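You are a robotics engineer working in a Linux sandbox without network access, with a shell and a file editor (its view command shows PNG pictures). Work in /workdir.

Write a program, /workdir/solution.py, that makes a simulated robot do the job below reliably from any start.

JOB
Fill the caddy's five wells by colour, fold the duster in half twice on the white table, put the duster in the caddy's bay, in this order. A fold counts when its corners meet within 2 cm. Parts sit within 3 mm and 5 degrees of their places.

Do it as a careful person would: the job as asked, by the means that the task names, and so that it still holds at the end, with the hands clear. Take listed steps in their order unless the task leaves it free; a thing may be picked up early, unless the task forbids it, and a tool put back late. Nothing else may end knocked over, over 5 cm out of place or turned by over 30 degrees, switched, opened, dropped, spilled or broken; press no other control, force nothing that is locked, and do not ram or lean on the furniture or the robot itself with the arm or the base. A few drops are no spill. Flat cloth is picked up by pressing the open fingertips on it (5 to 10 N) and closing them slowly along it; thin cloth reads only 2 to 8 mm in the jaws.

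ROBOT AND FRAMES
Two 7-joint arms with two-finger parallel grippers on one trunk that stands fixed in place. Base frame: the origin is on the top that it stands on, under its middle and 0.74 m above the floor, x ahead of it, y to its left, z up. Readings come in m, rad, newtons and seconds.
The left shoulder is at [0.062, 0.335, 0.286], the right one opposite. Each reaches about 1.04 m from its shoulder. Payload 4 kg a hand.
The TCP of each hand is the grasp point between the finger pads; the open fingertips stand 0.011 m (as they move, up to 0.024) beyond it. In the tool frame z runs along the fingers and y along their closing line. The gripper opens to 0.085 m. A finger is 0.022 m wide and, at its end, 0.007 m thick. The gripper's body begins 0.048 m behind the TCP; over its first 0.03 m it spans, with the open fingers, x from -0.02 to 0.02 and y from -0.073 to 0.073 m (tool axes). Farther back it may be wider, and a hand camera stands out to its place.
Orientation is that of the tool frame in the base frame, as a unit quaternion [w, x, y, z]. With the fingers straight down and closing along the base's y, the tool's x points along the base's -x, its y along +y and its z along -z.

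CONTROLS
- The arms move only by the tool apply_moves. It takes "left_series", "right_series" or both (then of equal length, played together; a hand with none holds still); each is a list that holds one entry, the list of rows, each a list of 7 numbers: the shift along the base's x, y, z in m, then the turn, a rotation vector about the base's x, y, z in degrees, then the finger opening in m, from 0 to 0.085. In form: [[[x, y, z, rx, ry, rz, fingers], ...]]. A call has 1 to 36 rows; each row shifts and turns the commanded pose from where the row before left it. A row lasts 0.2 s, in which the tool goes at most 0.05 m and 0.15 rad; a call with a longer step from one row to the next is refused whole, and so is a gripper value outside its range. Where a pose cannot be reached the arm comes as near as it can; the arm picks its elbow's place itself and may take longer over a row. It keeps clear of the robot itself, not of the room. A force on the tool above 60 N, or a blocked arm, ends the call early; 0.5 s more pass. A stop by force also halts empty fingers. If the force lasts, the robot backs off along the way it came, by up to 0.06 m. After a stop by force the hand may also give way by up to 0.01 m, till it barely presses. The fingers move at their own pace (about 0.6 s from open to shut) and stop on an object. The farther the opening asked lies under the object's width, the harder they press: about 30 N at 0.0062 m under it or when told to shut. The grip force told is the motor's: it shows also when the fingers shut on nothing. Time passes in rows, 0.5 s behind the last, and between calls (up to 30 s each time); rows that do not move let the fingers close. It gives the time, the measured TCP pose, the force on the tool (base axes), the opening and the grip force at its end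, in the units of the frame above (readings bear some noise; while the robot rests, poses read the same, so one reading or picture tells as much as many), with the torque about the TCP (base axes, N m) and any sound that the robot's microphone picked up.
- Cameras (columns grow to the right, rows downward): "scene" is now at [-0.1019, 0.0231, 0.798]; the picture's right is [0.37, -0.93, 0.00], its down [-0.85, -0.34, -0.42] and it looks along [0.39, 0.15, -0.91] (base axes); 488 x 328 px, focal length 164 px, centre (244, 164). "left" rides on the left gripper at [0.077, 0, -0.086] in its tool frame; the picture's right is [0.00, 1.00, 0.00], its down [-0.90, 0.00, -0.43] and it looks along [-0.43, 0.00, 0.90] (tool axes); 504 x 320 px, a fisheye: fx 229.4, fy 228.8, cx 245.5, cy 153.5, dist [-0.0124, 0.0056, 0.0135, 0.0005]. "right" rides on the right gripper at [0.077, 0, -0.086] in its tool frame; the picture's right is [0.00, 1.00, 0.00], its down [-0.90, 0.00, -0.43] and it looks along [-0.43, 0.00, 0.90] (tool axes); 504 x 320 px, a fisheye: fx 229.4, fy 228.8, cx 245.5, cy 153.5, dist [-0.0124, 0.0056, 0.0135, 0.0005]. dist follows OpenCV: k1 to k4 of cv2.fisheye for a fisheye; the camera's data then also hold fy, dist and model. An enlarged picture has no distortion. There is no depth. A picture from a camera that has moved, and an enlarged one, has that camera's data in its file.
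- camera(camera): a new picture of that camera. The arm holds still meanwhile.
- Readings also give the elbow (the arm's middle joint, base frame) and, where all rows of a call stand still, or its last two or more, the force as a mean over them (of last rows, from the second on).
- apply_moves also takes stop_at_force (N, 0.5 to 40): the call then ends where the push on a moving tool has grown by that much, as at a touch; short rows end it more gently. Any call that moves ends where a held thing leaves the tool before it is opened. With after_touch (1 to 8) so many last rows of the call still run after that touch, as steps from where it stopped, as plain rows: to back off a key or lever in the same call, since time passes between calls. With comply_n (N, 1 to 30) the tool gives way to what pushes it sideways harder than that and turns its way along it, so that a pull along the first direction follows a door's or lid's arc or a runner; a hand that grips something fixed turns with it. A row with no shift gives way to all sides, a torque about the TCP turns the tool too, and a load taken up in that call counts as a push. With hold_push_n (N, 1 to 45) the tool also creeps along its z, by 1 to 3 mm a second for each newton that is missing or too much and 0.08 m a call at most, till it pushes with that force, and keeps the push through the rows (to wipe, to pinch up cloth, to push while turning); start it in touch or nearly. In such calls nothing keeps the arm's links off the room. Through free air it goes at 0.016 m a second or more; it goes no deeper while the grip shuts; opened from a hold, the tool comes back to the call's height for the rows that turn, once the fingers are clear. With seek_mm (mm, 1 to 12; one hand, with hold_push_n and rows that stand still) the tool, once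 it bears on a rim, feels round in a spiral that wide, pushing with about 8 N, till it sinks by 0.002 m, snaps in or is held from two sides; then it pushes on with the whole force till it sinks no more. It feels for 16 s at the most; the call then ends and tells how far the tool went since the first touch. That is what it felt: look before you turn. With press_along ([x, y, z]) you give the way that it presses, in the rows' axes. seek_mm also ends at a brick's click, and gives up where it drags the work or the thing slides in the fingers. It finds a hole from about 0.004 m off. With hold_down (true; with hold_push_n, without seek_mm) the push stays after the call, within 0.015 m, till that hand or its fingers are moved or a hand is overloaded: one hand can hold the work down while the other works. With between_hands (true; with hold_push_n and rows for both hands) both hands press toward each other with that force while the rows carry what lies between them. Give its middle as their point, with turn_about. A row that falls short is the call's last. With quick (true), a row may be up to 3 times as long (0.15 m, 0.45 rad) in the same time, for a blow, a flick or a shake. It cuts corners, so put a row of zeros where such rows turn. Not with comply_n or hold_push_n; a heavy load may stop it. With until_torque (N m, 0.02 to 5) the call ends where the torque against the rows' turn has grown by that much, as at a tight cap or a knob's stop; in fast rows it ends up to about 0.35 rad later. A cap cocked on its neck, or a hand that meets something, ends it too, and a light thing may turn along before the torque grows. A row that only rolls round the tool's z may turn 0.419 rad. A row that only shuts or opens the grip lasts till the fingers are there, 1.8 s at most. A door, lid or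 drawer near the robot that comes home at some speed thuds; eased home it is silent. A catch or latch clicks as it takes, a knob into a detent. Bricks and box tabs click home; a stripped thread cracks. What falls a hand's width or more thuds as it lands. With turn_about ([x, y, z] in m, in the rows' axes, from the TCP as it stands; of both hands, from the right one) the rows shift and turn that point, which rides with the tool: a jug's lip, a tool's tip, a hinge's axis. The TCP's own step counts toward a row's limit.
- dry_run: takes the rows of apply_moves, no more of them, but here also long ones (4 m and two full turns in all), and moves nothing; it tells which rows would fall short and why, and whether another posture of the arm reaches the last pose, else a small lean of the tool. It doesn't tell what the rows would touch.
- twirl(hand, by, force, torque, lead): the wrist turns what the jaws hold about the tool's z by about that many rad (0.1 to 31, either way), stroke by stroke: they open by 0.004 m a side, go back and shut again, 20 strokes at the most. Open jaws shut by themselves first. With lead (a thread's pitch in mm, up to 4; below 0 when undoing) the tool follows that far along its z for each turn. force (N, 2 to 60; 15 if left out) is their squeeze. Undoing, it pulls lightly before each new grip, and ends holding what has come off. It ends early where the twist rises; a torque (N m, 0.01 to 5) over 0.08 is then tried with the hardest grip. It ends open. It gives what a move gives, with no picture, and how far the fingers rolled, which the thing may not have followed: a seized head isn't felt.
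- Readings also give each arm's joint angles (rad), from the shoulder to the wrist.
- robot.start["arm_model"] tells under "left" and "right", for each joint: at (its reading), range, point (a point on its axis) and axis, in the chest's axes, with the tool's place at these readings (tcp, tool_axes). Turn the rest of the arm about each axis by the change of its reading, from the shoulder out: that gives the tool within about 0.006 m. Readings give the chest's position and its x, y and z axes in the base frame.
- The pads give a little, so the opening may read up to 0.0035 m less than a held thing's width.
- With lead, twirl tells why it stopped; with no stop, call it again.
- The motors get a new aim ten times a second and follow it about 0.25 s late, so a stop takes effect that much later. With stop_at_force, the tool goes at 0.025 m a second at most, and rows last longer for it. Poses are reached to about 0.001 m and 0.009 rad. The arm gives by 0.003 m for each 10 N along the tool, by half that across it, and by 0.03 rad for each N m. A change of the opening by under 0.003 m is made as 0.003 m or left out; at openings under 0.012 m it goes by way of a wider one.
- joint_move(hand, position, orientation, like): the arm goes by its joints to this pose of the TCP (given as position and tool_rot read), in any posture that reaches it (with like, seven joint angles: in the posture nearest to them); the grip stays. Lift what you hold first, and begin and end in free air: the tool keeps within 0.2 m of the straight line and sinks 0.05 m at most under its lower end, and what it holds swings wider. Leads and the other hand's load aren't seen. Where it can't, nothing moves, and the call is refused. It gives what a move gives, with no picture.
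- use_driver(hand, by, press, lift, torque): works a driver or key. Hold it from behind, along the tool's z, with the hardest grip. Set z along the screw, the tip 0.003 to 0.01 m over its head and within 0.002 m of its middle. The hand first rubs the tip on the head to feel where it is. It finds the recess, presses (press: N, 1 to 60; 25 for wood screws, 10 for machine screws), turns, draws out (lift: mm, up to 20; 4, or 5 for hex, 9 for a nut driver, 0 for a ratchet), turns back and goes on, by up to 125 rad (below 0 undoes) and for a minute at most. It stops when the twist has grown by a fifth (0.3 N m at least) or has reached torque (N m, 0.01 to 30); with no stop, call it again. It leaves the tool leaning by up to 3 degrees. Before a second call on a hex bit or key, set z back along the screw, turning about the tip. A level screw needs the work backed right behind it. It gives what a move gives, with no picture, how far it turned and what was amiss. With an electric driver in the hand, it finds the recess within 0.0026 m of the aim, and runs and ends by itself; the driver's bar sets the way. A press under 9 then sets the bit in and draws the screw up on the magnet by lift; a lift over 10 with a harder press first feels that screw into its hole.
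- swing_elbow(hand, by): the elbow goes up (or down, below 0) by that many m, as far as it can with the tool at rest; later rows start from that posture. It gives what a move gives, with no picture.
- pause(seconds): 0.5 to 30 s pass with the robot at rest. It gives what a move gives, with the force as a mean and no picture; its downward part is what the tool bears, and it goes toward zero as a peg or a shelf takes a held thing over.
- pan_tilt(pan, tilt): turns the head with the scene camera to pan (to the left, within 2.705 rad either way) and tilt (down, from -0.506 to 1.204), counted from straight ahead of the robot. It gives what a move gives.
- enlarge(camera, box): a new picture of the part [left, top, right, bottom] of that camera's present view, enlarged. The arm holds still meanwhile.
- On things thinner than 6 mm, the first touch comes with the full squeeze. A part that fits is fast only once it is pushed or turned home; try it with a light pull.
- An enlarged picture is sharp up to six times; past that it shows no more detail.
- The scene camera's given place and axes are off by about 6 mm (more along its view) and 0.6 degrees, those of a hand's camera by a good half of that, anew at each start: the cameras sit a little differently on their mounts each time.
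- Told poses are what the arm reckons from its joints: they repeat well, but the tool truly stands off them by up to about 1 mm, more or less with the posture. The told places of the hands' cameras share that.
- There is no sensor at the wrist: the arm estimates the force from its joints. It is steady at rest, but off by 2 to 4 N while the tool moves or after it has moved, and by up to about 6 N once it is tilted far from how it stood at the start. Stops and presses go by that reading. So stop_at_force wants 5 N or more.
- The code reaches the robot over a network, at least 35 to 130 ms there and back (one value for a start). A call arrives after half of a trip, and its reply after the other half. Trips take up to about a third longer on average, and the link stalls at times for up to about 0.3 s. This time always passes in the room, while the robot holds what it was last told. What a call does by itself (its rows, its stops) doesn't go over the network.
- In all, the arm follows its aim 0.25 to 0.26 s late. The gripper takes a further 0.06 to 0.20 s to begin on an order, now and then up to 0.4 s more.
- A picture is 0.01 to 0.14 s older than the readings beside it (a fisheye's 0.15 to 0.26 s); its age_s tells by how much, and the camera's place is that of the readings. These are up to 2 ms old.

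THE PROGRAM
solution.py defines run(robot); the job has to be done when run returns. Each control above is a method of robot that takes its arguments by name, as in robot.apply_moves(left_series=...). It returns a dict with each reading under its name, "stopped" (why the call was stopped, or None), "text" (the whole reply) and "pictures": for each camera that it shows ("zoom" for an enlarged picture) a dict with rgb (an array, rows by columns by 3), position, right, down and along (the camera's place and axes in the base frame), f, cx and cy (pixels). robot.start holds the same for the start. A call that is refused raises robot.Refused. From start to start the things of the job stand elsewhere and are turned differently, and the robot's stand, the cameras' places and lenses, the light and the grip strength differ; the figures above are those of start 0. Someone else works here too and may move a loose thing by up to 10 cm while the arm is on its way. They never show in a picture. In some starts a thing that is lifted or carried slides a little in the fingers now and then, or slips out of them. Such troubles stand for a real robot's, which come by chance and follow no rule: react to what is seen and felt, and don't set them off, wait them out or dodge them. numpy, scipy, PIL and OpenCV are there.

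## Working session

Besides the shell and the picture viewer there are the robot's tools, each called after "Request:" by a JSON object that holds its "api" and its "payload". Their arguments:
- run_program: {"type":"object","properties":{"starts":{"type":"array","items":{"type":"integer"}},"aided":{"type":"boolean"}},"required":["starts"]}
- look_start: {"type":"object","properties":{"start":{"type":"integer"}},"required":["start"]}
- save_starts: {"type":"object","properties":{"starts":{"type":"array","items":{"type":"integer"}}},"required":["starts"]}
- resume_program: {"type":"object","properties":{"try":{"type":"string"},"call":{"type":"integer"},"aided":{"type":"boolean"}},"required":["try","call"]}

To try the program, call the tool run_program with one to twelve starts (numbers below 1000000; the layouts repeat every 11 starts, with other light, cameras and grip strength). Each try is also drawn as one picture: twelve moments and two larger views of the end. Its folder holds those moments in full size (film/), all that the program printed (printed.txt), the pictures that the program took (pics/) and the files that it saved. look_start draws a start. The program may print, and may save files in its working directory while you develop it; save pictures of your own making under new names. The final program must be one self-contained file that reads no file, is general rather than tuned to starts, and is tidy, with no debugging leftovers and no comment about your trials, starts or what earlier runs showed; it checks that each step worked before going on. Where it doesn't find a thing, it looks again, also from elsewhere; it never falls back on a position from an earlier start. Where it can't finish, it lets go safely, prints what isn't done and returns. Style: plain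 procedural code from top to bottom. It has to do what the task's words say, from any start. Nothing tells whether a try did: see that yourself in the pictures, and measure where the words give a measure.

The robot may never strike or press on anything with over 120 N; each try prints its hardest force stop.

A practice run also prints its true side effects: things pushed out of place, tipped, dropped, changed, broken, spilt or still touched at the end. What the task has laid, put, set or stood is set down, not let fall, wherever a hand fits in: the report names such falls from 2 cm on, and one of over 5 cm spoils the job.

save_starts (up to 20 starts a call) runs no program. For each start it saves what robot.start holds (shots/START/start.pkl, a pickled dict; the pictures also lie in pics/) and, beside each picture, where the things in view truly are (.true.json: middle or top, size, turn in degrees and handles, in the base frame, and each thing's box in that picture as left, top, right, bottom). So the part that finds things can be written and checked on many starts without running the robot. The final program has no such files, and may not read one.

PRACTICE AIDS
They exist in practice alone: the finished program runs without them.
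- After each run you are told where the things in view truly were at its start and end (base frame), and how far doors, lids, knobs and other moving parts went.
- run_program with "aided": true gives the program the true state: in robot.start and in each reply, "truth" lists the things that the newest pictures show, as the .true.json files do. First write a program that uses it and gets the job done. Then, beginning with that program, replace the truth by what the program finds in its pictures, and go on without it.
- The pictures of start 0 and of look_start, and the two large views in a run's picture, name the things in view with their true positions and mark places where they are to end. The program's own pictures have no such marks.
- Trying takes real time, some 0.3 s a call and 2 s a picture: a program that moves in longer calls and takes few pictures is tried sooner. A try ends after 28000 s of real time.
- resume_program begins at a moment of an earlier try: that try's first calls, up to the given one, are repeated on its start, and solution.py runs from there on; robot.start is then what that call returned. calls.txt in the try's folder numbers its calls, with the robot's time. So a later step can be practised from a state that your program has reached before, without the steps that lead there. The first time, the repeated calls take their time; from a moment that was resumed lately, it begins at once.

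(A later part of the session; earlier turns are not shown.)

```bash
cd /workdir && cat src/a_head.py src/b_arm.py src/c_see.py src/z_run.py dev/hook.py
```

```text
"""Fill the caddy's wells by colour, spread and fold the duster, lay it in the caddy's bay."""
import itertools

import cv2
import numpy as np
from scipy import ndimage, optimize
from scipy.spatial.transform import Rotation

HANDS = ("left", "right")
OPEN = 0.085
UP = np.array([0.0, 0.0, 1.0])

# What the program knows at the moment: the robot, its last readings and what it has seen.
S = {}


class Stuck(Exception):
    """A step that cannot be finished."""


def unit(v):
    v = np.asarray(v, float)
    return v / (np.linalg.norm(v) + 1e-12)


def wrap(deg):
    return (deg + 180.0) % 360.0 - 180.0


def heading(v):
    return np.degrees(np.arctan2(v[1], v[0]))


def toward(deg):
    return np.array([np.cos(np.radians(deg)), np.sin(np.radians(deg))])


def at(xy, z):
    return np.array([xy[0], xy[1], z], float)


def other(hand):
    return HANDS[1 - HANDS.index(hand)]


# ---------------------------------------------------------------- arms
# A pose is [x, y, z, yaw, lean, side, opening]: the camera's side of the tool faces the heading
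# yaw, the wrist leans that way by lean and sideways by side (degrees). Yaw is not wrapped, so that
# it also tells how the wrist is wound.

UPPER_ARM, FOREARM, WRIST_TO_TCP = 0.421, 0.314, 0.3095
CELL = 0.01
MAP_X, MAP_Y = np.arange(-0.3, 0.85, CELL), np.arange(-0.95, 0.96, CELL)
MAP = np.dstack(np.meshgrid(MAP_X, MAP_Y, indexing="ij"))
POST = [([0.01, 0, 0], [0.01, 0, 0.09], 0.05), ([0, 0, 0.1], [-0.08, 0, 0.7], 0.035)]


def make_pose(xy, z, yaw, lean=0.0, side=0.0, opening=OPEN):
    return np.array([xy[0], xy[1], z, yaw, lean, side, opening], float)


def changed(pose, shift=(0, 0, 0), z=None, opening=None):
    new = pose.copy()
    new[:len(shift)] += shift
    if z is not None:
        new[2] = z
    if opening is not None:
        new[6] = opening
    return new


def axes_of(pose):
    return Rotation.from_euler("ZYX", pose[..., 3:6], degrees=True).as_matrix() * [1.0, -1.0, -1.0]


def wrist_of(pose):
    return pose[..., :3] - WRIST_TO_TCP * axes_of(pose)[..., 2]


def bearing(hand, pose):
    """Heading of the wrist as seen from the shoulder."""
    return heading(wrist_of(pose) - S["shoulder"][hand])


def wound(hand, pose):
    """The same pose with the yaw at which the wrist is wound least."""
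    new = pose.copy()
    new[3] = bearing(hand, pose) + wrap(pose[3] - bearing(hand, pose))
    return new


def measured_axes(hand):
    w, x, y, z = S["now"][hand + "_tool_rot"]
    return Rotation.from_quat([x, y, z, w]).as_matrix()


def measured(hand):
    """The pose that the readings give, with the opening last asked."""
    aim = S["aim"][hand]
    yaw, lean, side = Rotation.from_matrix(measured_axes(hand) * [1, -1, -1]).as_euler("ZYX", degrees=True)
    position = S["now"][hand + "_position"]
    return make_pose(position, position[2], aim[3] + wrap(yaw - aim[3]), lean, side, aim[6])


def resync(hand):
    """Takes the aim from the readings and the winding from the last joint."""
    pose = measured(hand)
    roll = np.degrees(S["now"][hand + "_joint angles"][6]) * (-1 if hand == "left" else 1)
    expected = bearing(hand, pose) + roll
    pose[3] = expected + wrap(pose[3] - expected)
    S["aim"][hand] = pose


def posture(hand, poses):
    """Elbow, wrist and the room left to the joint limits (below 0: out of reach), elbow up."""
    poses = np.atleast_2d(poses)
    shoulder, axes, wrist = S["shoulder"][hand], axes_of(poses), wrist_of(poses)
    span = wrist - shoulder
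    length, flat = np.linalg.norm(span, axis=1), np.hypot(span[:, 0], span[:, 1])
    cosine = (UPPER_ARM ** 2 + length ** 2 - FOREARM ** 2) / (2 * UPPER_ARM * length)
    rise = np.arctan2(span[:, 2], flat) + np.arccos(np.clip(cosine, -1, 1))
    out = span * [1, 1, 0] / flat[:, None]
    elbow = shoulder + UPPER_ARM * (out * np.cos(rise)[:, None] + UP * np.sin(rise)[:, None])
    forearm = (wrist - elbow) / FOREARM
    bent = np.arccos(np.clip(np.sum(forearm * axes[:, :, 2], axis=1), -1, 1))
    hinge = np.cross(forearm, axes[:, :, 2])
    outward = np.cross(axes[:, :, 2], hinge)
    roll = np.degrees(np.arctan2(np.sum(outward * axes[:, :, 1], axis=1), np.sum(outward * axes[:, :, 0], axis=1)))
    nominal = poses[:, 3] - heading(span.T)
    roll = np.radians(nominal + wrap(roll - nominal))
    room = np.min([(length - 0.255) * 5, (0.715 - length) * 5, (flat - 0.12) * 5, 1.97 - bent, bent - 0.2,
                   2.85 - np.abs(roll)], axis=0)
    return elbow, wrist, room


def tool_balls(opening):
    """Balls (x, y, z, radius in the tool frame) that cover the fingers, the gripper and its camera."""
    finger, knuckle = opening / 2 + 0.004, 0.035 + opening * 0.25
    balls = [(0, s * finger, z, 0.011) for s in (-1, 1) for z in (0.012, -0.005)]
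    balls += [(0, s * (finger + 0.008), -0.028, 0.015) for s in (-1, 1)]
    balls += [(0, s * knuckle, z, 0.02) for s in (-1, 0, 1) for z in (-0.068, -0.09)]
    balls += [(0.08, s * 0.012, -0.098, 0.024) for s in (-1, 1)] + [(0.05, 0, -0.13, 0.03)]
    balls += [(0, 0, z, 0.045) for z in (-0.12, -0.17, -0.22, -0.27, -0.31)]
    return np.array(balls)


def to_segment(points, a, b):
    a, b = np.asarray(a, float), np.asarray(b, float)
    along = np.sum((points - a) * (b - a), axis=-1) / (np.sum((b - a) ** 2, axis=-1) + 1e-12)
    return np.linalg.norm(points - a - np.clip(along, 0, 1)[..., None] * (b - a), axis=-1)


def balls_at(poses, load=0.0):
    """The tool's balls at poses; load is how far something in the jaws hangs below the TCP."""
    poses = np.atleast_2d(poses)
    balls = tool_balls(poses[:, 6].max())
    centres = poses[:, None, :3] + np.einsum("nij,kj->nki", axes_of(poses), balls[:, :3])
    radii = balls[:, 3]
    if load:
        centres = np.concatenate([centres, poses[:, None, :3] - UP * (load - 0.02)], axis=1)
        radii = np.append(radii, 0.02)
    return centres, radii


def gap_to_robot(hand, poses, load=0.0):
    """For each pose, the arm's gap to the post, the arms' feet and its own upper arm."""
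    centres, radii = balls_at(poses, load)
    elbow, wrist, _ = posture(hand, poses)
    shoulder = S["shoulder"][hand]
    parts = POST + [(s * [1, 1, 0], s, 0.052) for s in S["shoulder"].values()]
    gaps = [(to_segment(centres, a, b) - r - radii).min(1) for a, b, r in parts]
    gaps.append((to_segment(centres, shoulder, elbow[:, None]) - 0.05 - radii).min(1))
    links = np.concatenate([np.linspace(elbow, wrist, 6), np.linspace(elbow, shoulder, 6)])
    gaps += [to_segment(links, a, b).min(0) - r - 0.05 for a, b, r in POST]
    return np.min(gaps, axis=0)


def beside_things(poses, things, load):
    """The tool's balls, the things (x, y, radius, height) near them and the level gaps between them."""
    centres, radii = balls_at(poses, load)
    flat = centres[..., :2].reshape(-1, 2)
    things = np.vstack([things, [9, 9, 0, 0]])
    near = np.all((things[:, :2] > flat.min(0) - 0.12) & (things[:, :2] < flat.max(0) + 0.12), axis=1)
    things = things[near | (things[:, 0] == 9)]
    beside = np.hypot(centres[:, :, None, 0] - things[:, 0], centres[:, :, None, 1] - things[:, 1]) - things[:, 2]
    return centres, radii, things, np.maximum(beside, 0)


def gap_to_things(poses, things, load=0.0):
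    """Least gap between the tool at poses and things."""
    centres, radii, things, beside = beside_things(poses, things, load)
    return (np.hypot(beside, np.maximum(centres[:, :, None, 2] - things[:, 3], 0)) - radii[:, None]).min()


def gap_to_table(poses):
    """Least height over the table of the gripper's body, its camera and the wrist."""
    centres, radii = balls_at(poses)
    return (centres[:, 6:, 2] - radii[6:]).min()


def lowest_clear(poses, things, load, margins):
    """For each pose, the lowest z at which the tool passes over the things with the margin."""
    centres, radii, things, beside = beside_things(poses, things, load)
    over = (radii[None, :, None] + margins[:, None, None]) ** 2 - beside ** 2
    needed = np.where(over > 0, things[:, 3] + np.sqrt(np.maximum(over, 0)), -1).max(2)
    return (needed - centres[..., 2]).max(1) + poses[:, 2]


def fits(hand, poses, things, room=0.02, gap=0.01):
    """Whether the arm reaches all the poses without touching anything."""
    return (posture(hand, poses)[2].min() > room and gap_to_robot(hand, poses).min() > gap
            and gap_to_things(poses, things) > gap)


def line(start, end, step=0.04, turn=7.5):
    """Poses a row apart from start (left out) to end; the opening is set at once."""
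    angle = np.degrees(Rotation.from_matrix(axes_of(start).T @ axes_of(end)).magnitude())
    angle = max(angle, np.abs(end - start)[3:6].max())
    count = max(1, int(np.ceil(max(np.linalg.norm((end - start)[:3]) / step, angle / turn) - 1e-6)))
    poses = np.linspace(start, end, count + 1)[1:]
    poses[:, 6] = end[6]
    return poses


def through(start, stops, step=0.04):
    stops = [start] + list(stops)
    return np.concatenate([line(a, b, step) for a, b in zip(stops, stops[1:])])


def paced(poses, step, turn=0.135):
    """The way through poses (the first one left out), cut into rows of equal effort."""
    axes = axes_of(poses)
    turns = Rotation.from_matrix(axes[1:] @ axes[:-1].transpose(0, 2, 1)).magnitude()
    effort = np.maximum(np.linalg.norm(np.diff(poses[:, :3], axis=0), axis=1) / step, turns / turn)
    effort = np.concatenate([[0], np.cumsum(effort + 1e-9)])
    marks = np.linspace(0, effort[-1], int(np.ceil(effort[-1])) + 1)[1:]
    rows = np.array([np.interp(marks, effort, column) for column in poses.T]).T
    rows[:, 6] = poses[-1, 6]
    return rows


def rows_of(start, poses):
    chain = np.vstack([start, poses])
    axes = axes_of(chain)
    turns = Rotation.from_matrix(axes[1:] @ axes[:-1].transpose(0, 2, 1)).as_rotvec(degrees=True)
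    return np.hstack([np.diff(chain[:, :3], axis=0), turns, np.clip(chain[1:, 6:], 0, OPEN)]).tolist()


def in_reach(hand, poses):
    """Asks the robot whether it can follow the poses from where the hand stands."""
    keep = np.unique(np.round(np.linspace(0, len(poses) - 1, min(len(poses), 36))).astype(int))
    try:
        reply = S["robot"].dry_run(**{hand + "_series": [rows_of(S["aim"][hand], poses[keep])]})
    except S["robot"].Refused:
        return False
    return "fall short" not in reply["text"]


def play(paths, **options):
    """Plays the poses of one or both hands; tells whether they got to the end."""
    count = max(len(poses) for poses in paths.values())
    paths = {hand: np.vstack([poses] + [poses[-1]] * (count - len(poses))) for hand, poses in paths.items()}
    calls = -(-count // 36)
    for part in np.array_split(np.arange(count), calls):
        series = {hand + "_series": [rows_of(S["aim"][hand], poses[part])] for hand, poses in paths.items()}
        S["now"] = S["robot"].apply_moves(**series, **options)
        arrived = not S["now"]["stopped"]
        for hand, poses in paths.items():
            S["aim"][hand] = poses[part[-1]].copy()
            off = np.abs(measured(hand) - S["aim"][hand])
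            missed = off[:3].max() > 0.008 or off[3:6].max() > 3
            if S["now"]["stopped"] or missed or "hold_push_n" in options:
                S["aim"][hand] = measured(hand)
            arrived = arrived and not missed
        if not arrived:
            return False
    return True


def move(hand, *stops, step=0.04, **options):
    return play({hand: through(S["aim"][hand], stops, step)}, **options)


def grip(hand, opening):
    return move(hand, changed(S["aim"][hand], opening=opening))


def width(hand):
    return S["now"][hand + "_width"]


def rest(seconds=0.5):
    S["now"] = S["robot"].pause(seconds=seconds)


def route(hand, start, goal, shape, things, load, least):
    """A clear way round the shoulder, as low as may be, or None; shape bends it and twists the tool."""
    shoulder = S["shoulder"][hand][:2]
    a, b = start[:2] - shoulder, goal[:2] - shoulder
    t = np.linspace(0, 1, 31)
    bump = np.sin(np.pi * t)
    radius = np.linalg.norm(a) * (1 - t) + np.linalg.norm(b) * t + bump * (shape[0] * (1 - t) + shape[1] * t)
    poses = np.linspace(start, goal, len(t))
    poses[:, :2] = shoulder + radius[:, None] * toward(heading(a) * (1 - t) + heading(b) * t).T
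    poses[:, 3] += bump * shape[2]
    poses[:, 6] = max(start[6], goal[6], width(hand))
    ease = np.minimum(1, 5 * bump)
    z = np.maximum(lowest_clear(poses, things, load, 0.003 + 0.019 * ease), least)
    z[[0, -1]] = np.maximum(z[[0, -1]], [start[2], goal[2]])
    run = np.concatenate([[0], np.cumsum(np.linalg.norm(np.diff(poses[:, :2], axis=0), axis=1))])
    for _ in range(12):
        poses[:, 2] = (ndimage.maximum_filter1d(z, 3) - np.abs(run[:, None] - run) * (1.0 if load else 0.4)).max(1)
        if poses[:, 2].max() > 0.5:
            return None
        tight = (posture(hand, poses)[2] < 0.03 * ease - 0.03) | (gap_to_robot(hand, poses, load) < 0.022 * ease - 0.01)
        if not tight[1:-1].any():
            return np.vstack([start, poses, goal])
        z = np.where(tight, poses[:, 2] + 0.025, z)
    return None


def travel(hand, goal, load=0.0, least=0.1, step=0.042, things=None):
    """Takes the hand to goal by a clear way; a load is kept low over open table. Tells if it got there."""
    start = S["aim"][hand]
    things = obstacles() if things is None else things
    far = np.linalg.norm(goal[:2] - start[:2]) > 0.1
    bends = (0.0, -0.14, -0.07, 0.07, 0.14) if load and far else (0.0,)
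    ways = []
    for shapes in (itertools.product(bends, bends, (0, -50, 50) if load and far else (0,)),
                   ((b, b, twist) for b in (0.0, -0.08, 0.08, 0.16) for twist in (0, -45, 45))):
        for shape in shapes:
            poses = route(hand, start, goal, shape, things, load, least)
            if poses is not None:
                poses = paced(poses, step, 0.1 if load else 0.135)
                ways.append((len(poses) + (drop_risk(poses, load) if load else 0), poses))
        if ways and (load or min(way[1][:, 2].max() for way in ways) < max(start[2], goal[2]) + 0.08):
            break
    for _, poses in sorted(ways, key=lambda way: way[0])[:5]:
        if in_reach(hand, poses):
            return play({hand: poses})
    return False


def parked(hand):
    s = 1 if hand == "left" else -1
    return make_pose(S["shoulder"][hand][:2] + 0.3 * toward(60 * s), 0.38, 75 * s, -10, opening=S["aim"][hand][6])


def unwind(hand, goal):
    """Goes by the joints to goal, elbow up and wrist unwound."""
    x, y, z, w = Rotation.from_matrix(axes_of(goal)).as_quat()
    s = -1 if hand == "left" else 1
    first = s * np.radians(bearing(hand, goal))
    S["now"] = S["robot"].joint_move(hand=hand, position=goal[:3].tolist(), orientation=[w, x, y, z],
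                                     like=[first, 0.2, 0, 1.5, 0, 1.4, s * np.radians(goal[3]) - first])
    resync(hand)


def park(*hands):
    """Takes the hands up and aside, out of the head camera's view of the table's middle."""
    for hand in hands:
        goal = parked(hand)
        if np.abs(S["aim"][hand] - goal)[:3].max() < 0.01:
            continue
        if abs(S["now"][hand + "_joint angles"][2]) < 0.5 and travel(hand, goal, least=0.14):
            continue
        now = S["aim"][hand]
        move(hand, changed(now, z=max(now[2], 0.4)), changed(now, (min(0, 0.38 - now[0]), 0), z=0.41))
        try:
            unwind(hand, goal)
        except S["robot"].Refused:
            if not travel(hand, goal):
                raise Stuck(f"the {hand} arm can't get out of the way")


# ---------------------------------------------------------------- cameras and colours

HUES = {"purple": 262, "yellow": 49, "green": 130, "red": 0, "blue": 220, "orange": 25}
HUE_SPREAD = {"purple": 22, "yellow": 12, "green": 35, "red": 12, "blue": 18, "orange": 14}


def camera_pose(pic):
    """Place and axes (rows: right, down, along) of a picture's camera, with its mount's correction."""
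    axes = np.array([pic["right"], pic["down"], pic["along"]], float)
    fix = S["mount"][pic["camera"]]
    return pic["position"] + fix[:3] @ axes, Rotation.from_rotvec(fix[3:]).as_matrix() @ axes


def bend(pic, theta):
    k = pic["dist"]
    t2 = theta * theta
    return theta * (1 + t2 * (k[0] + t2 * (k[1] + t2 * (k[2] + t2 * k[3]))))


def project(pic, points):
    """Pixels (column, row) of points given in the base frame."""
    place, axes = pic["pose"]
    c = (np.asarray(points, float) - place) @ axes.T
    if pic.get("model") == "fisheye":
        r = np.hypot(c[..., 0], c[..., 1]) + 1e-12
        scale = bend(pic, np.minimum(np.arctan2(r, c[..., 2]), 1.5)) / r
    else:
        scale = 1 / np.maximum(c[..., 2], 1e-6)
    return c[..., :2] * scale[..., None] * [pic["f"], pic.get("fy", pic["f"])] + pic["middle"]


def rays(pic, pixels):
    """Unit directions in the base frame of the lines of sight through pixels."""
    m = (np.asarray(pixels, float) - pic["middle"]) / [pic["f"], pic.get("fy", pic["f"])]
    r = np.linalg.norm(m, axis=-1) + 1e-12
    theta = np.arctan(r)
    if pic.get("model") == "fisheye":
        theta = r.copy()
        for _ in range(6):
            theta = theta * r / bend(pic, theta)
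    d = np.concatenate([m * (np.sin(theta) / r)[..., None], np.cos(theta)[..., None]], axis=-1)
    return d @ pic["pose"][1]


def on_level(pic, pixels, z):
    """Where the lines of sight through pixels meet the level z."""
    d, place = rays(pic, pixels), pic["pose"][0]
    return place + d * ((z - place[2]) / np.minimum(d[..., 2], -1e-3))[..., None]


def sample(image, pixels, outside=0.0):
    return ndimage.map_coordinates(image, [pixels[..., 1], pixels[..., 0]], order=1, cval=outside)


def prepare(pic, camera):
    """Adds to a picture its corrected pose and its white-balanced hue, saturation and value."""
    pic = dict(pic, camera=camera, middle=np.array([pic["cx"], pic["cy"]]) - 0.5)
    pic["pose"] = camera_pose(pic)
    rgb = cv2.GaussianBlur(pic["rgb"].astype(np.float32), (0, 0), 0.6) + 1
    top = rgb.max(2)
    pale = 1 - rgb.min(2) / top < 0.25
    if camera not in S["white"] and pale.sum() > 500:
        white = np.median(rgb[pale & (top >= np.percentile(top[pale], 60))], axis=0)
        S["white"][camera] = white / white.mean()
    pic["balanced"] = (rgb / S["white"].get(camera, 1.0) / 255).astype(np.float32)
    pic["hsv"] = cv2.cvtColor(pic["balanced"], cv2.COLOR_RGB2HSV)
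    return pic


def colour_map(pic, colour):
    """How much each pixel is of the colour, from 0 to 1."""
    if colour not in pic:
        h, s, v = np.moveaxis(pic["hsv"], 2, 0)
        near = np.clip(2.5 * (1.2 - np.abs(wrap(h - HUES[colour])) / HUE_SPREAD[colour]), 0, 1)
        pale = {"orange": 0.42, "yellow": 0.3, "green": 0.1}.get(colour, 0.17)
        dark = 0.14 if colour == "yellow" else 0.06
        pic[colour] = near * np.clip((s - pale) / 0.17, 0, 1) * np.clip((v - dark) / 0.06, 0, 1)
    return pic[colour]


def look(camera, points=None):
    """A new picture; with points, an enlarged one of the part of the view that holds them."""
    if points is None:
        return prepare(S["robot"].camera(camera=camera)["pictures"][camera], camera)
    lens = S["lens"][camera]
    place, axes = camera_pose(lens)
    if camera != "scene":
        turn = measured_axes(camera) @ lens["tool"].T
        place, axes = S["now"][camera + "_position"] + turn @ (place - lens["tcp"]), axes @ turn.T
    pixels = project(dict(lens, pose=(place, axes)), np.reshape(points, (-1, 3)))
    size = np.array(lens["rgb"].shape[1::-1])
    low, high = np.clip(pixels.min(0), 0, size - 40), np.clip(pixels.max(0), 40, size)
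    middle, half = (low + high) / 2, np.maximum(high - low, 40) / 2
    box = np.concatenate([np.maximum(middle - half, 0), np.minimum(middle + half, size)])
    reply = S["robot"].enlarge(camera=camera, box=[int(round(edge)) for edge in box])
    return prepare(reply["pictures"]["zoom"], camera)


def around(xy, reach, low=0.0, high=0.0):
    """Points on the rims of an upright cylinder."""
    ring = np.asarray(xy)[:2] + reach * toward(np.arange(0, 360, 15)).T
    return np.array([at(p, z) for z in (low, high) for p in ring])


def from_above(pic, image, places, z=0.0, outside=0.0):
    """What image shows at places (an array of x, y) on the level z."""
    points = np.concatenate([places, np.full(places.shape[:-1] + (1,), z)], axis=-1)
    return sample(image, project(pic, points), outside)


def square(middle, reach, cell):
    steps = np.arange(-reach, reach + cell / 2, cell)
    return np.dstack(np.meshgrid(middle[0] + steps, middle[1] + steps, indexing="ij"))


def climb(score, start, steps):
    """The parameters near start at which score is highest."""
    start, steps = np.asarray(start, float), np.asarray(steps, float)
    simplex = np.vstack([np.zeros(len(start)), np.eye(len(start))])
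    best = optimize.minimize(lambda u: -score(start + u * steps), simplex[0], method="Nelder-Mead",
                             options={"initial_simplex": simplex, "xatol": 0.02, "fatol": 1e-3})
    return start + best.x * steps, -best.fun


def calibrate(camera, sightings):
    """Corrects a camera's mount from sightings (picture, pixel, key, z, place or None)."""
    keys = sorted({key for _, _, key, _, place in sightings if place is None})
    first = [next(on_level(p, pixel, z)[:2] for p, pixel, k, z, _ in sightings if k == key) for key in keys]
    prior = np.array([0.006] * 3 + [0.01] * 3) * (1.0 if camera == "scene" else 0.6)

    def misses(u):
        S["mount"][camera] = u[:6]
        out = [u[:6] / prior]
        for pic, pixel, key, z, place in sightings:
            pic["pose"] = camera_pose(pic)
            place = u[6:].reshape(-1, 2)[keys.index(key)] if place is None else place
            out.append((on_level(pic, pixel, z)[:2] - place) / 0.0007)
        return np.concatenate(out)

    start = np.concatenate([S["mount"][camera]] + first)
    best = optimize.least_squares(misses, start, loss="soft_l1" if keys else "cauchy", f_scale=3.0, x_scale=0.001).x
    misses(best)
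    return dict(zip(keys, best[6:].reshape(-1, 2)))


def view(hand, target, distance, slant, turns):
    """Brings the hand's camera to look at target, slant off the vertical, from the first turn that fits."""
    outward = heading(np.asarray(target[:2]) - S["shoulder"][hand][:2])
    for turn in turns:
        pose = make_pose((0, 0), 0, outward + turn, slant - 18.0)
        eye = target + distance * at(toward(pose[3]) * np.sin(np.radians(slant)), np.cos(np.radians(slant)))
        pose[:3] = eye - axes_of(pose) @ [0.077, 0, -0.086]
        pose = wound(hand, pose)
        if fits(hand, pose, obstacles(), gap=0.02):
            park(other(hand))
            if travel(hand, pose):
                rest()
                return True
    return False


# ---------------------------------------------------------------- the job

def begin(robot):
    start = robot.start
    S.clear()
    S.update(robot=robot, now=start, aim={}, shoulder={}, lens={}, white={}, wells={}, loose={}, filled=set(),
             mount={camera: np.zeros(6) for camera in HANDS + ("scene",)},
             tall=np.zeros((0, 4)), heap=np.zeros((0, 4)))
    S["ruled out"] = []
    for hand in HANDS:
        joints = np.array(start["arm_model"][hand]["point"]) + start["chest position"]
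        S["shoulder"][hand] = at(joints[0], joints[1, 2])
        S["aim"][hand] = make_pose((0, 0), 0, 0)
        resync(hand)
        S["lens"][hand] = prepare(start["pictures"][hand], hand)
        S["lens"][hand].update(tcp=np.array(start[hand + "_position"]), tool=measured_axes(hand))
    S["white"].clear()


def run(robot):
    begin(robot)
    try:
        for hand in HANDS:
            now = S["aim"][hand]
            move(hand, changed(now, z=0.39))
            park(hand)
        S["now"] = robot.pan_tilt(pan=0.0, tilt=1.2)
        S["lens"]["scene"] = look("scene")
        table = look("scene", [[x, y, 0] for x in (-0.2, 0.8) for y in (-0.75, 0.75)])
        survey_table(table)
        locate_caddy()
        trace("wells", S["wells"])
        calibrate_on_wells()
        trace("wells", S["wells"], S["mount"][S["near"]])
        survey(PARTS)
        calibrate_on_parts()
        survey_table(table)
        fill_wells()
        park(S["near"])
    except Stuck as trouble:
        print("Not done:", trouble)


# ---- practice only
import time as _time
_LOG = open("log.txt", "w")
_T = {"t": 0, "n": 0, "truth": {}, "t0": _time.time()}
np.set_printoptions(precision=4, suppress=True, linewidth=200)
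def trace(*a):
    print("[%d %.0fs]" % (_T["n"], _T["t"]), *[round(float(x), 4) if isinstance(x, (float, np.floating)) else x for x in a], file=_LOG, flush=True)
class _Robot:
    def __init__(self, robot):
        self._r = robot; self.start = robot.start; self.Refused = robot.Refused
        self._see(robot.start)
    def _see(self, r):
        _T["t"] = r.get("time_s", _T["t"])
        for t in r.get("truth", []) or []:
            old = _T["truth"].get(t["name"])
            _T["truth"][t["name"]] = t
    def __getattr__(self, name):
        def call(**kw):
            try:
                r = getattr(self._r, name)(**kw)
            except self._r.Refused as e:
                trace("REFUSED", name, str(e)[:300]); raise
            _T["n"] += 1
            self._see(r)
            if name == "dry_run":
                if "fall short" in r["text"]: trace("DRY", r["text"][:200])
            elif r.get("stopped") and "stop_at_force" not in kw: trace("STOP", name, r["stopped"][:150])
            elif name == "apply_moves":
                extra = [l for l in r["text"].split("\n") if "short" in l or "sound" in l or "heard" in l]
                if extra: trace("NOTE", extra)
            if name in ("camera", "enlarge") and "truth" in r:
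                import json
                with open("truth.jsonl", "a") as f: f.write(json.dumps({"n": _T["n"], "t": _T["t"], "pos": [float(x) for x in list(r["pictures"].values())[0]["position"]], "truth": r["truth"]}) + "\n")
            return r
        return call
def dump(name):
    import pickle
    def slim(p): return {k: v for k, v in p.items() if k not in ("hsv", "balanced") and k not in HUES}
    d = {k: v for k, v in S.items() if k not in ("robot", "landmarks", "head saw")}
    d["lens"] = {k: slim(v) for k, v in S["lens"].items()}
    d["calls"] = _T["n"]
    pickle.dump(d, open(name + ".pkl", "wb"))
_run = run
def run(robot):
    try:
        _run(_Robot(robot))
    finally:
        dump("end")
        trace("END wall", _time.time() - _T["t0"], "cpu", _time.process_time())
```

```bash
cd /workdir && cat src/d_table.py src/e_find.py
```

```text
# ---------------------------------------------------------------- the table and what stands on it

LEAFLET = (0.42, 0.134, 0.265)  # the length of its sloping face, how far back the top edge is, and how high


def obstacles(but=None, duster=True):
    """What the tools have to keep clear of, as rows (x, y, radius, height)."""
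    rows = [S["tall"], S["heap"]] if duster else [S["tall"]]
    if S["wells"]:
        rows.append(bay_walls())
    for part in PARTS:
        colour = part["colour"]
        if colour in S["wells"]:
            top = WELL_FLOOR + part["height"] if colour in S["filled"] else WELL_TOP
            rows.append([[*S["wells"][colour], part["radius"] + 0.005, top]])
        if colour in S["loose"] and colour != but:
            foot, axis = S["loose"][colour]
            top = part["height"] if axis[2] > 0.7 else 2 * part["radius"]
            rows.append([[*(foot + axis * part["height"] * t)[:2], part["radius"], top] for t in (0, 0.5, 1)])
    return np.vstack(rows)


def note_heap(pic):
    """Notes where the duster lies, as a thing to keep clear of."""
    cells = MAP[::2, ::2]
    seen = from_above(pic, colour_map(pic, "orange"), cells, 0.025) > 0.5
    places = cells[seen & (cells[..., 0] > -0.1) & (cells[..., 0] < 0.55) & (np.abs(cells[..., 1]) < 0.45)]
    S["heap"] = np.column_stack([places, np.full(len(places), 0.012), np.full(len(places), 0.075)])


def on_leaflet(stands, spots):
    """Points of the leaflet's face for its stands (x, y, heading); spots are (across, up), 0 to 1 on the face."""
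    stands = np.atleast_2d(stands)
    front = toward(stands[:, 2]).T[:, None]
    across, up = spots[:, :1] - 0.5, spots[:, 1:]
    flat = stands[:, None, :2] + front * LEAFLET[1] * (0.5 - up) + front[..., ::-1] * [-1, 1] * LEAFLET[0] * across
    return np.concatenate([flat, np.broadcast_to(LEAFLET[2] * up, flat.shape[:2] + (1,))], axis=2)


def find_leaflet(pic, value):
    """Where the leaflet stands (x, y, the heading of its face), by its print and then by its outline."""
    paper = ndimage.grey_closing(value, 9)
    plain = ndimage.minimum_filter(pic["hsv"][..., 1], 9) < 0.13
    printed = (paper - value > 0.1 * paper) & (paper > 0.78) & plain & (ndimage.maximum_filter(colour_map(pic, "orange"), 7) < 0.3)
    dense = np.clip(ndimage.uniform_filter(printed.astype(float), 11) / 0.15, 0, 1)
    inside = np.array(list(itertools.product(np.linspace(0.06, 0.94, 7), np.linspace(0.1, 0.9, 4))))
    rim = np.array([spot for t in np.linspace(0.04, 0.96, 16) for spot in ((t, 0), (t, 1), (0, t), (1, t))])
    outward = ((rim == 1) * 1.0 - (rim == 0)) / [LEAFLET[0], LEAFLET[2]]

    def shown(image, stands, spots):
        return sample(image, project(pic, on_leaflet(stands, spots)))

    def edges(stand):
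        steps = [shown(value, stand, rim + outward * d) for d in (-0.004, 0.004)]
        return np.sqrt(np.minimum(np.abs(steps[0] - steps[1]), 0.25)).mean()

    stands = np.array([(x, y, turn + 180 * (x > 0.2)) for x in np.arange(-0.25, 0.56, 0.02)
                       for y in np.arange(-0.7, 0.71, 0.03) for turn in range(-56, 57, 8)])
    scores = shown(dense, stands, inside).mean(1) - shown(dense, stands, (rim + 0.04 * outward)[::5]).mean(1)
    rough = stands[np.argmax(scores)]
    near = rough + list(itertools.product(np.arange(-0.03, 0.031, 0.006), np.arange(-0.04, 0.041, 0.008), range(-8, 9, 2)))
    stand, clear = climb(edges, max(near, key=edges), [0.003, 0.004, 1])
    trace("leaflet", rough, scores.max(), stand, clear)
    return stand if scores.max() > 0.35 else None


def survey_table(pic):
    """Finds the table's far edge, a wall behind it if there is one, and the standing leaflet."""
    pic["pose"] = camera_pose(pic)
    note_heap(pic)
    places = np.dstack(np.meshgrid(np.arange(0.1, 0.85, 0.0025), np.arange(-0.25, 0.25, 0.0025), indexing="ij"))
    x = places[..., 0]
    saturation, value = (from_above(pic, pic["hsv"][..., k], places) for k in (1, 2))
    white = np.median(value[(x < 0.35) & (saturation < 0.15)])
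    duster = (from_above(pic, colour_map(pic, "orange"), places) > 0.3) & (x < 0.4)
    top = ((saturation < 0.15) & (value > 0.7 * white) | duster).mean(1)
    S["edge"] = x[np.argmax((top < 0.4) & (x[:, 0] > 0.3)), 0] - 0.005

    board = ndimage.grey_closing(value, 9)
    wall = (board - value > 0.13 * board)[(x > S["edge"] + 0.1) & (value > 0)].mean() > 0.03
    rows = [[S["edge"] + 0.015, y, 0.015, 1.0] for y in np.arange(-0.9, 0.9, 0.02)] if wall else []
    S["wall"], S["leaflet"] = wall, find_leaflet(pic, pic["hsv"][..., 2] / white)
    if S["leaflet"] is not None:
        spots = np.array(list(itertools.product(np.linspace(0, 1, 22), np.linspace(-0.04, 1, 14))))
        spots = np.vstack([spots, [(t, up) for t in np.linspace(0, 1, 22) for up in (1.2, 1.4)]])
        rows += [[x, y, 0.006, min(z + 0.02, 0.275)] for x, y, z in on_leaflet(S["leaflet"], spots)[0]]
    S["tall"] = np.reshape(rows, (-1, 4))
    trace("table", S["edge"], wall)


def drop_risk(poses, load):
    """What a slip on this way would cost: falls from high up, near an edge or onto other things."""
    xy = poses[:, :2]
    things = obstacles()
    things = things[things[:, 3] < 0.5]
    beside = (np.linalg.norm(xy[:, None] - things[:, :2], axis=2) - things[:, 2]).min(1)
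    brink = 0 if S["wall"] else np.clip((xy[:, 0] - S["edge"] + 0.14) / 0.1, 0, 2) ** 2
    fall = poses[:, 2] - load
    return np.sum(fall * 25 + np.clip(1 - beside / 0.06, 0, 1) * 3 + brink * (2 + fall * 60))


# ---------------------------------------------------------------- finding the parts and their wells

# A part's shape is a stack of sections (top, lower radius, upper radius, paint), in mm. A label
# covers only one side of its section. grip is the height at which the part is taken.
PLAIN, LABEL, PAINTED = 0, 1, 2
PARTS = (
    dict(name="glue stick", colour="purple", radius=0.0125, height=0.092, grip=0.054,
         shape=((33, 12.2, 12.2, PAINTED), (54, 12.2, 12.2, LABEL), (62, 12.2, 12.2, PAINTED), (92, 12.5, 12.5, PLAIN))),
    dict(name="oil bottle", colour="yellow", radius=0.014, height=0.088, grip=0.047,
         shape=((25, 13.8, 13.8, PAINTED), (47, 13.8, 13.8, LABEL), (54, 14, 14, PAINTED), (59, 14, 10, PAINTED),
                (69, 7, 7, PLAIN), (88, 2.7, 2.7, PLAIN))),
    dict(name="nozzle tube", colour="green", radius=0.011, height=0.062, grip=0.049,
         shape=((27, 10.4, 10.4, PAINTED), (44, 10.4, 10.4, LABEL), (47, 10.4, 10.4, PAINTED), (61.5, 11, 11, PAINTED))),
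    dict(name="paste bottle", colour="red", radius=0.012, height=0.070, grip=0.047,
         shape=((25, 12, 12, PAINTED), (47, 12, 12, LABEL), (53, 12, 12, PAINTED), (56, 12, 10, PAINTED), (70, 9, 9, PLAIN))),
    dict(name="grease pot", colour="blue", radius=0.0185, height=0.050, grip=0.046,
         shape=((15, 17.8, 17.8, PAINTED), (31, 17.8, 17.8, LABEL), (49.5, 18.5, 18.5, PAINTED))),
)
WELL_TOP, WELL_FLOOR = 0.022, 0.004
BAY = np.array([0.206, 0.2])
CIRCLE = toward(np.arange(0, 360, 10)).T


def rim_likeness(pic, part, places):
    """For a square of places, how much the picture looks like the rim of the part's well round each."""
    bright = colour_map(pic, part["colour"]) * pic["hsv"][..., 2]
    bright = bright / (np.percentile(bright[bright > 0.03], 90) if (bright > 0.03).any() else 1.0)
    cell = places[1, 0, 0] - places[0, 0, 0]
    size = int(0.028 / cell)
    distance = np.hypot(*np.mgrid[-size:size + 1, -size:size + 1]) * cell
    rings = [np.exp(-((distance - part["radius"] - 0.003 - off) / max(cell, 0.0008)) ** 2) for off in (0, -0.0032, 0.0032)]
    kernel = sum(weight * ring / ring.sum() for ring, weight in zip(rings, (1, -0.5, -0.5)))
    return cv2.filter2D(from_above(pic, bright, places, WELL_TOP), -1, kernel)


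def find_well(pic, part, middle, reach):
    """Middle of the rim of the part's well near middle, and how clearly it shows."""
    for half, cell in ((reach, 0.001 if reach < 0.2 else 0.002), (0.003, 0.00025)):
        places = square(middle, half + 0.028, cell)
        near = np.abs(places - middle).max(2) <= half
        likeness = np.where(near, rim_likeness(pic, part, places), -1)
        middle = places.reshape(-1, 2)[np.argmax(likeness)]
    return middle, likeness.max()


def refind_wells(pic):
    """Finds the row of wells again, shifted and turned as a whole; tells whether it showed."""
    middle = np.mean(list(S["wells"].values()), axis=0)
    places = square(middle, 0.24, 0.002)
    maps = {part["colour"]: np.clip(rim_likeness(pic, part, places), 0, 0.4) for part in PARTS}
    best = (0.0, None)
    for turn in np.arange(-30, 30.1, 1.0):
        turning = np.array([toward(turn), toward(turn + 90)])
        arms = {colour: (xy - middle) @ turning for colour, xy in S["wells"].items()}
        total = sum(ndimage.shift(maps[colour], -arm / 0.002, order=1) for colour, arm in arms.items())
        if total.max() > best[0]:
            best = total.max(), {colour: places.reshape(-1, 2)[np.argmax(total)] + arm for colour, arm in arms.items()}
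    trace("refind", best)
    if best[0] > 0.5:
        S["wells"] = best[1]
    return best[0] > 0.5


def find_row(pic, middle, reach):
    """The five wells, if the picture shows them in a row."""
    found = {part["colour"]: find_well(pic, part, middle, reach) for part in PARTS}
    places = np.array([xy for xy, _ in found.values()])
    spread = np.linalg.svd(places - places.mean(0), compute_uv=False)
    if min(score for _, score in found.values()) > 0.12 and spread[0] < 0.2 and spread[1] < 0.012:
        return {colour: xy for colour, (xy, _) in found.items()}
    return None


def locate_caddy():
    """Finds the wells and picks the arm that works at them."""
    for places in ([None], [(0.15, 0.55), (0.35, 0.55), (0.0, 0.62), (0.25, 0.7)]):
        for place, hand in itertools.product(places, HANDS):
            s = np.array([1, 1 if hand == "left" else -1])
            if place is None or view(hand, at(place * s, 0), 0.48, 5, (0, 40, -40)):
                wells = find_row(look(hand), np.array([0.17, 0.55]) * s, 0.32)
                if wells:
                    S["near"], S["wells"] = hand, wells
                    return
    raise Stuck("the caddy's wells were not found")


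def calibrate_on_wells():
    """Looks at the wells from three sides, which gives their places and the hand camera's mount."""
    hand = S["near"]
    middle = at(np.mean(list(S["wells"].values()), axis=0), WELL_TOP)
    sightings = []
    for distance, slant, turns in ((0.3, 10, (-75, -55, -35)), (0.3, 10, (75, 55, 35)), (0.24, 40, (10, 30, -10))):
        if any(view(hand, middle, distance + farther, slant, turns) for farther in (0.0, 0.08, 0.16)):
            pic = look(hand, [around(xy, 0.035, 0, WELL_TOP) for xy in S["wells"].values()])
            for part in PARTS:
                xy, score = find_well(pic, part, S["wells"][part["colour"]], 0.13)
                if score > 0.25:
                    sightings.append((pic, project(pic, at(xy, WELL_TOP)), part["colour"], WELL_TOP, None))
    S["wells"].update(calibrate(hand, sightings))


def outlines(pic, part, foot, axis):
    """The part's sections as the picture would show them, (outline, paint), the farthest first."""
    across = unit(np.cross(axis, [1, 0, 0] if abs(axis[0]) < 0.8 else [0, 1, 0]))
    rim = CIRCLE @ [across, np.cross(axis, across)]
    shape = np.array(part["shape"], float)
    tops = shape[:, 0] / 1000
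    levels = np.column_stack([np.append(0.0005, tops[:-1]), tops])
    points = foot + levels[..., None, None] * axis + shape[:, 1:3, None, None] / 1000 * rim
    pixels = np.clip(project(pic, points), -2000, 2000).reshape(len(shape), -1, 2).astype(np.float32)
    eye = (pic["pose"][0] - foot) @ axis
    order = np.argsort(-np.abs(np.clip(eye, levels[:, 0], levels[:, 1]) - eye))
    return [(cv2.convexHull(pixels[k])[:, 0], int(shape[k, 3])) for k in order]


def overlap(pic, part, foot, axis):
    """How well the part, at foot and along axis, matches its colour in the picture (0 to 1)."""
    sections = outlines(pic, part, foot, axis)
    pixels = np.vstack([outline for outline, paint in sections if paint != PLAIN])
    margin = 3 + 0.12 * np.ptp(pixels, axis=0).max()
    low = np.clip(pixels.min(0) - margin, 0, None).astype(int)
    high = np.minimum(pixels.max(0) + margin, pic["rgb"].shape[1::-1]).astype(int)
    if (high - low).min() < 3:
        return 0.0
    fine = 6 if (high - low).max() < 50 else 3 if (high - low).max() < 150 else 1
    model = np.zeros((*((high - low)[::-1] * fine), 3), np.uint8)
    for outline, paint in sections:
        corners = np.round(((outline - low + 0.5) * fine - 0.5) * 16).astype(np.int32)
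        cv2.fillConvexPoly(model, corners, (255 * (paint == PAINTED), 255 * (paint == LABEL), 0), 8, 4)
    model = cv2.resize(model, tuple(int(n) for n in high - low), interpolation=cv2.INTER_AREA) / np.float32(255)
    seen = colour_map(pic, part["colour"])[low[1]:high[1], low[0]:high[0]]
    painted, allowed = model[..., 0], model[..., 0] + model[..., 1]
    wrong = np.maximum(painted - seen, 0).sum() + np.maximum(seen - allowed, 0).sum()
    right = np.minimum(painted, seen).sum()
    return right / (right + wrong + 1.0)


def middle_of(part):
    """Height of the middle of the part's coloured body."""
    return max(top for top, _, _, paint in part["shape"] if paint == PAINTED) / 2000


def placed(part, middle, turn=0.0, tilt=0.0):
    """Foot and axis of the part with its body's middle at middle, tilted toward the heading turn."""
    axis = at(toward(turn) * np.sin(np.radians(tilt)), np.cos(np.radians(tilt)))
    return np.asarray(middle) - axis * middle_of(part), axis


def upright(axis):
    return axis[2] > 0.97


def bay_frame():
    """The bay's middle and its axes: along the row of wells, and away from it to the right."""
    first, last = S["wells"]["purple"], S["wells"]["blue"]
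    along = unit(last - first)
    axes = np.array([along, [along[1], -along[0]]])
    return first + [0.088, 0.138] @ axes, axes


def bay_walls():
    middle, axes = bay_frame()
    steps = np.linspace(-1, 1, 27)
    spots = np.array([spot for t in steps for spot in ((t, -1), (t, 1), (-1, t), (1, t))]) * (BAY / 2 + 0.0025)
    return [[*xy, 0.003, WELL_TOP] for xy in middle + spots @ axes]


def ground(xy):
    """Height of what a part stands on at xy: the table or the floor of the caddy's bay."""
    middle, axes = bay_frame()
    return WELL_FLOOR if np.all(np.abs(axes @ (xy[:2] - middle)) < BAY / 2) else 0.0


def fit_lying(pics, part, middle):
    """The best match of the part lying flat at middle's height: (x, y, z, heading of its top) and the score."""
    def match(u):
        return np.mean([overlap(pic, part, *placed(part, at(u, middle[2]), u[2], 90)) for pic in pics])

    turn = max(range(0, 180, 15), key=lambda a: match([*middle[:2], a]))
    u, score = max((climb(match, [*middle[:2], a], [0.005, 0.005, 8]) for a in (turn, turn + 180)), key=lambda fit: fit[1])
    return [*u[:2], middle[2], u[2]], score


def find_part(pic, part, middle, reach):
    """The best match of the part, standing or lying, near middle: (score, foot, axis)."""
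    colour = part["colour"]
    seen = ndimage.binary_closing(colour_map(pic, colour) > 0.5, iterations=2)
    _, _, stats, centres = cv2.connectedComponentsWithStats(seen.astype(np.uint8))
    best = (0.0, None, None)
    for index in 1 + np.argsort(-stats[1:, cv2.CC_STAT_AREA])[:12]:
        xy = on_level(pic, centres[index], middle_of(part))[:2]
        full = max(cv2.contourArea(outline) for outline, _ in outlines(pic, part, at(xy, 0), UP))
        ruled_out = any(np.linalg.norm(xy - place) < 0.022 for place in [S["wells"][colour]] + S["ruled out"])
        if ruled_out or np.linalg.norm(xy - middle[:2]) > reach or not 0.15 < stats[index, cv2.CC_STAT_AREA] / (full + 1) < 5:
            continue
        level = ground(xy)
        xy, score = climb(lambda u: overlap(pic, part, at(u, level), UP), xy, [0.004, 0.004])
        best = max(best, (score, at(xy, level), UP), key=lambda match: match[0])
        if score < 0.8:
            u, score = fit_lying([pic], part, on_level(pic, centres[index], level + part["radius"]))
            best = max(best, (score - 0.08, *placed(part, u[:3], u[3], 90)), key=lambda match: match[0])
    return best


def note_parts(pic, middle, reach, but=None):
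    """Notes the loose parts that the picture shows."""
    for part in PARTS:
        if part["colour"] not in S["filled"] and part["colour"] != but:
            score, foot, axis = find_part(pic, part, middle, reach)
            trace("survey", pic["camera"], part["colour"], score, foot, axis)
            if score > (0.6 if part["colour"] in S["loose"] else 0.42):
                S["loose"][part["colour"]] = foot, axis


def survey(wanted):
    """Looks where the loose parts and the duster are, from more places until the wanted ones are found."""
    def found():
        return all(part["colour"] in S["loose"] or part["colour"] in S["filled"] for part in wanted)

    middle = np.array([0.22, 0.0])
    for aside in (False, True):
        if aside:
            park(*HANDS)
        pic = look("scene", [[x, y, 0] for x in (-0.04, 0.52) for y in (-0.36, 0.36)])
        note_heap(pic)
        note_parts(pic, middle, 0.4)
        if found():
            return
    places = [(0.13, 0.0), bay_frame()[0], (0.3, 0.25), (0.3, -0.25), (0.4, 0.0), (0.0, 0.15), (0.0, -0.15)]
    for hand in (S["near"], other(S["near"])):
        for place in places:
            if view(hand, at(place, 0), 0.33, 25, (0, 40, -40, 80, -80, 120, -120)):
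                note_parts(look(hand), np.array(place), 0.3)
                if found():
                    break
        park(hand)
        if found():
            return


def study_fallen(part):
    """Measures from two sides how a part lies that is not upright; tells whether that went well."""
    colour = part["colour"]
    foot, axis = S["loose"][colour]
    middle = foot + axis * middle_of(part)
    hand, pics, sights = S["near"], [], []
    for turns in ((-50, -80, -20, -110), (50, 80, 20, 110), (0, 130, -130)):
        if len(pics) < 2 and any(view(hand, middle, distance, 30, turns) for distance in (0.2, 0.3)):
            score, foot, axis = find_part(look(hand), part, middle, 0.15)
            if score > 0.25:
                middle = foot + axis * middle_of(part)
                pics.append(look(hand, around(middle, 0.06, 0, 0.06)))
                sights.append((pics[-1]["pose"][0], unit(middle - pics[-1]["pose"][0])))
    if len(pics) < 2:
        return False
    planes = [np.eye(3) - np.outer(way, way) for _, way in sights]
    crossing = np.linalg.solve(sum(planes), sum(plane @ eye for plane, (eye, _) in zip(planes, sights)))

    def match(u):
        return np.mean([overlap(pic, part, *placed(part, u[:3], u[3], u[4])) for pic in pics])

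    flat, score = fit_lying(pics, part, at(middle, ground(middle) + part["radius"]))
    matches = [([*flat, 90], score + 0.03)]
    if score < 0.88:
        for tilt in (5, 35, 65, 90):
            turn = max(range(0, 360, 20), key=lambda a: match([*crossing, a, tilt]))
            for start in ([*crossing, turn, tilt], [*crossing, turn + 180, 180 - max(tilt, 70)]):
                matches.append(climb(match, start, [0.005, 0.005, 0.005, 8, 8]))
    u, score = max(matches, key=lambda fit: fit[1])
    trace("fallen", colour, matches[0], u, score)
    S["loose"][colour] = placed(part, u[:3], u[3], u[4])
    return score > 0.55


def calibrate_on_parts():
    """Corrects the other two cameras by the standing parts, as the near hand's camera measures them."""
    middle = at(np.mean([foot for foot, _ in S["loose"].values()], axis=0), 0)
    places = {}
    for camera in (S["near"], "scene", other(S["near"])):
        if camera == "scene":
            park(*HANDS)
        elif not any(view(camera, middle, distance, 15, (0, 30, -30, 60, -60)) for distance in (0.38, 0.3, 0.45)):
            continue
        sightings = []
        for part in PARTS:
            colour = part["colour"]
            if colour in S["loose"] and (camera == S["near"] or colour in places):
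                foot = S["loose"][colour][0]
                pic = look(camera, around(foot, 0.06, 0, 0.07))
                score, foot, axis = find_part(pic, part, foot, 0.04)
                trace("landmark", camera, colour, score, foot)
                if score > 0.7 and upright(axis) and camera == S["near"]:
                    places[colour], S["loose"][colour] = foot[:2], (foot, axis)
                elif score > 0.7 and upright(axis):
                    sightings.append((pic, project(pic, foot + UP * middle_of(part)), colour, middle_of(part), places[colour]))
        if sightings:
            calibrate(camera, sightings)
            trace("mount", camera, S["mount"][camera])
```

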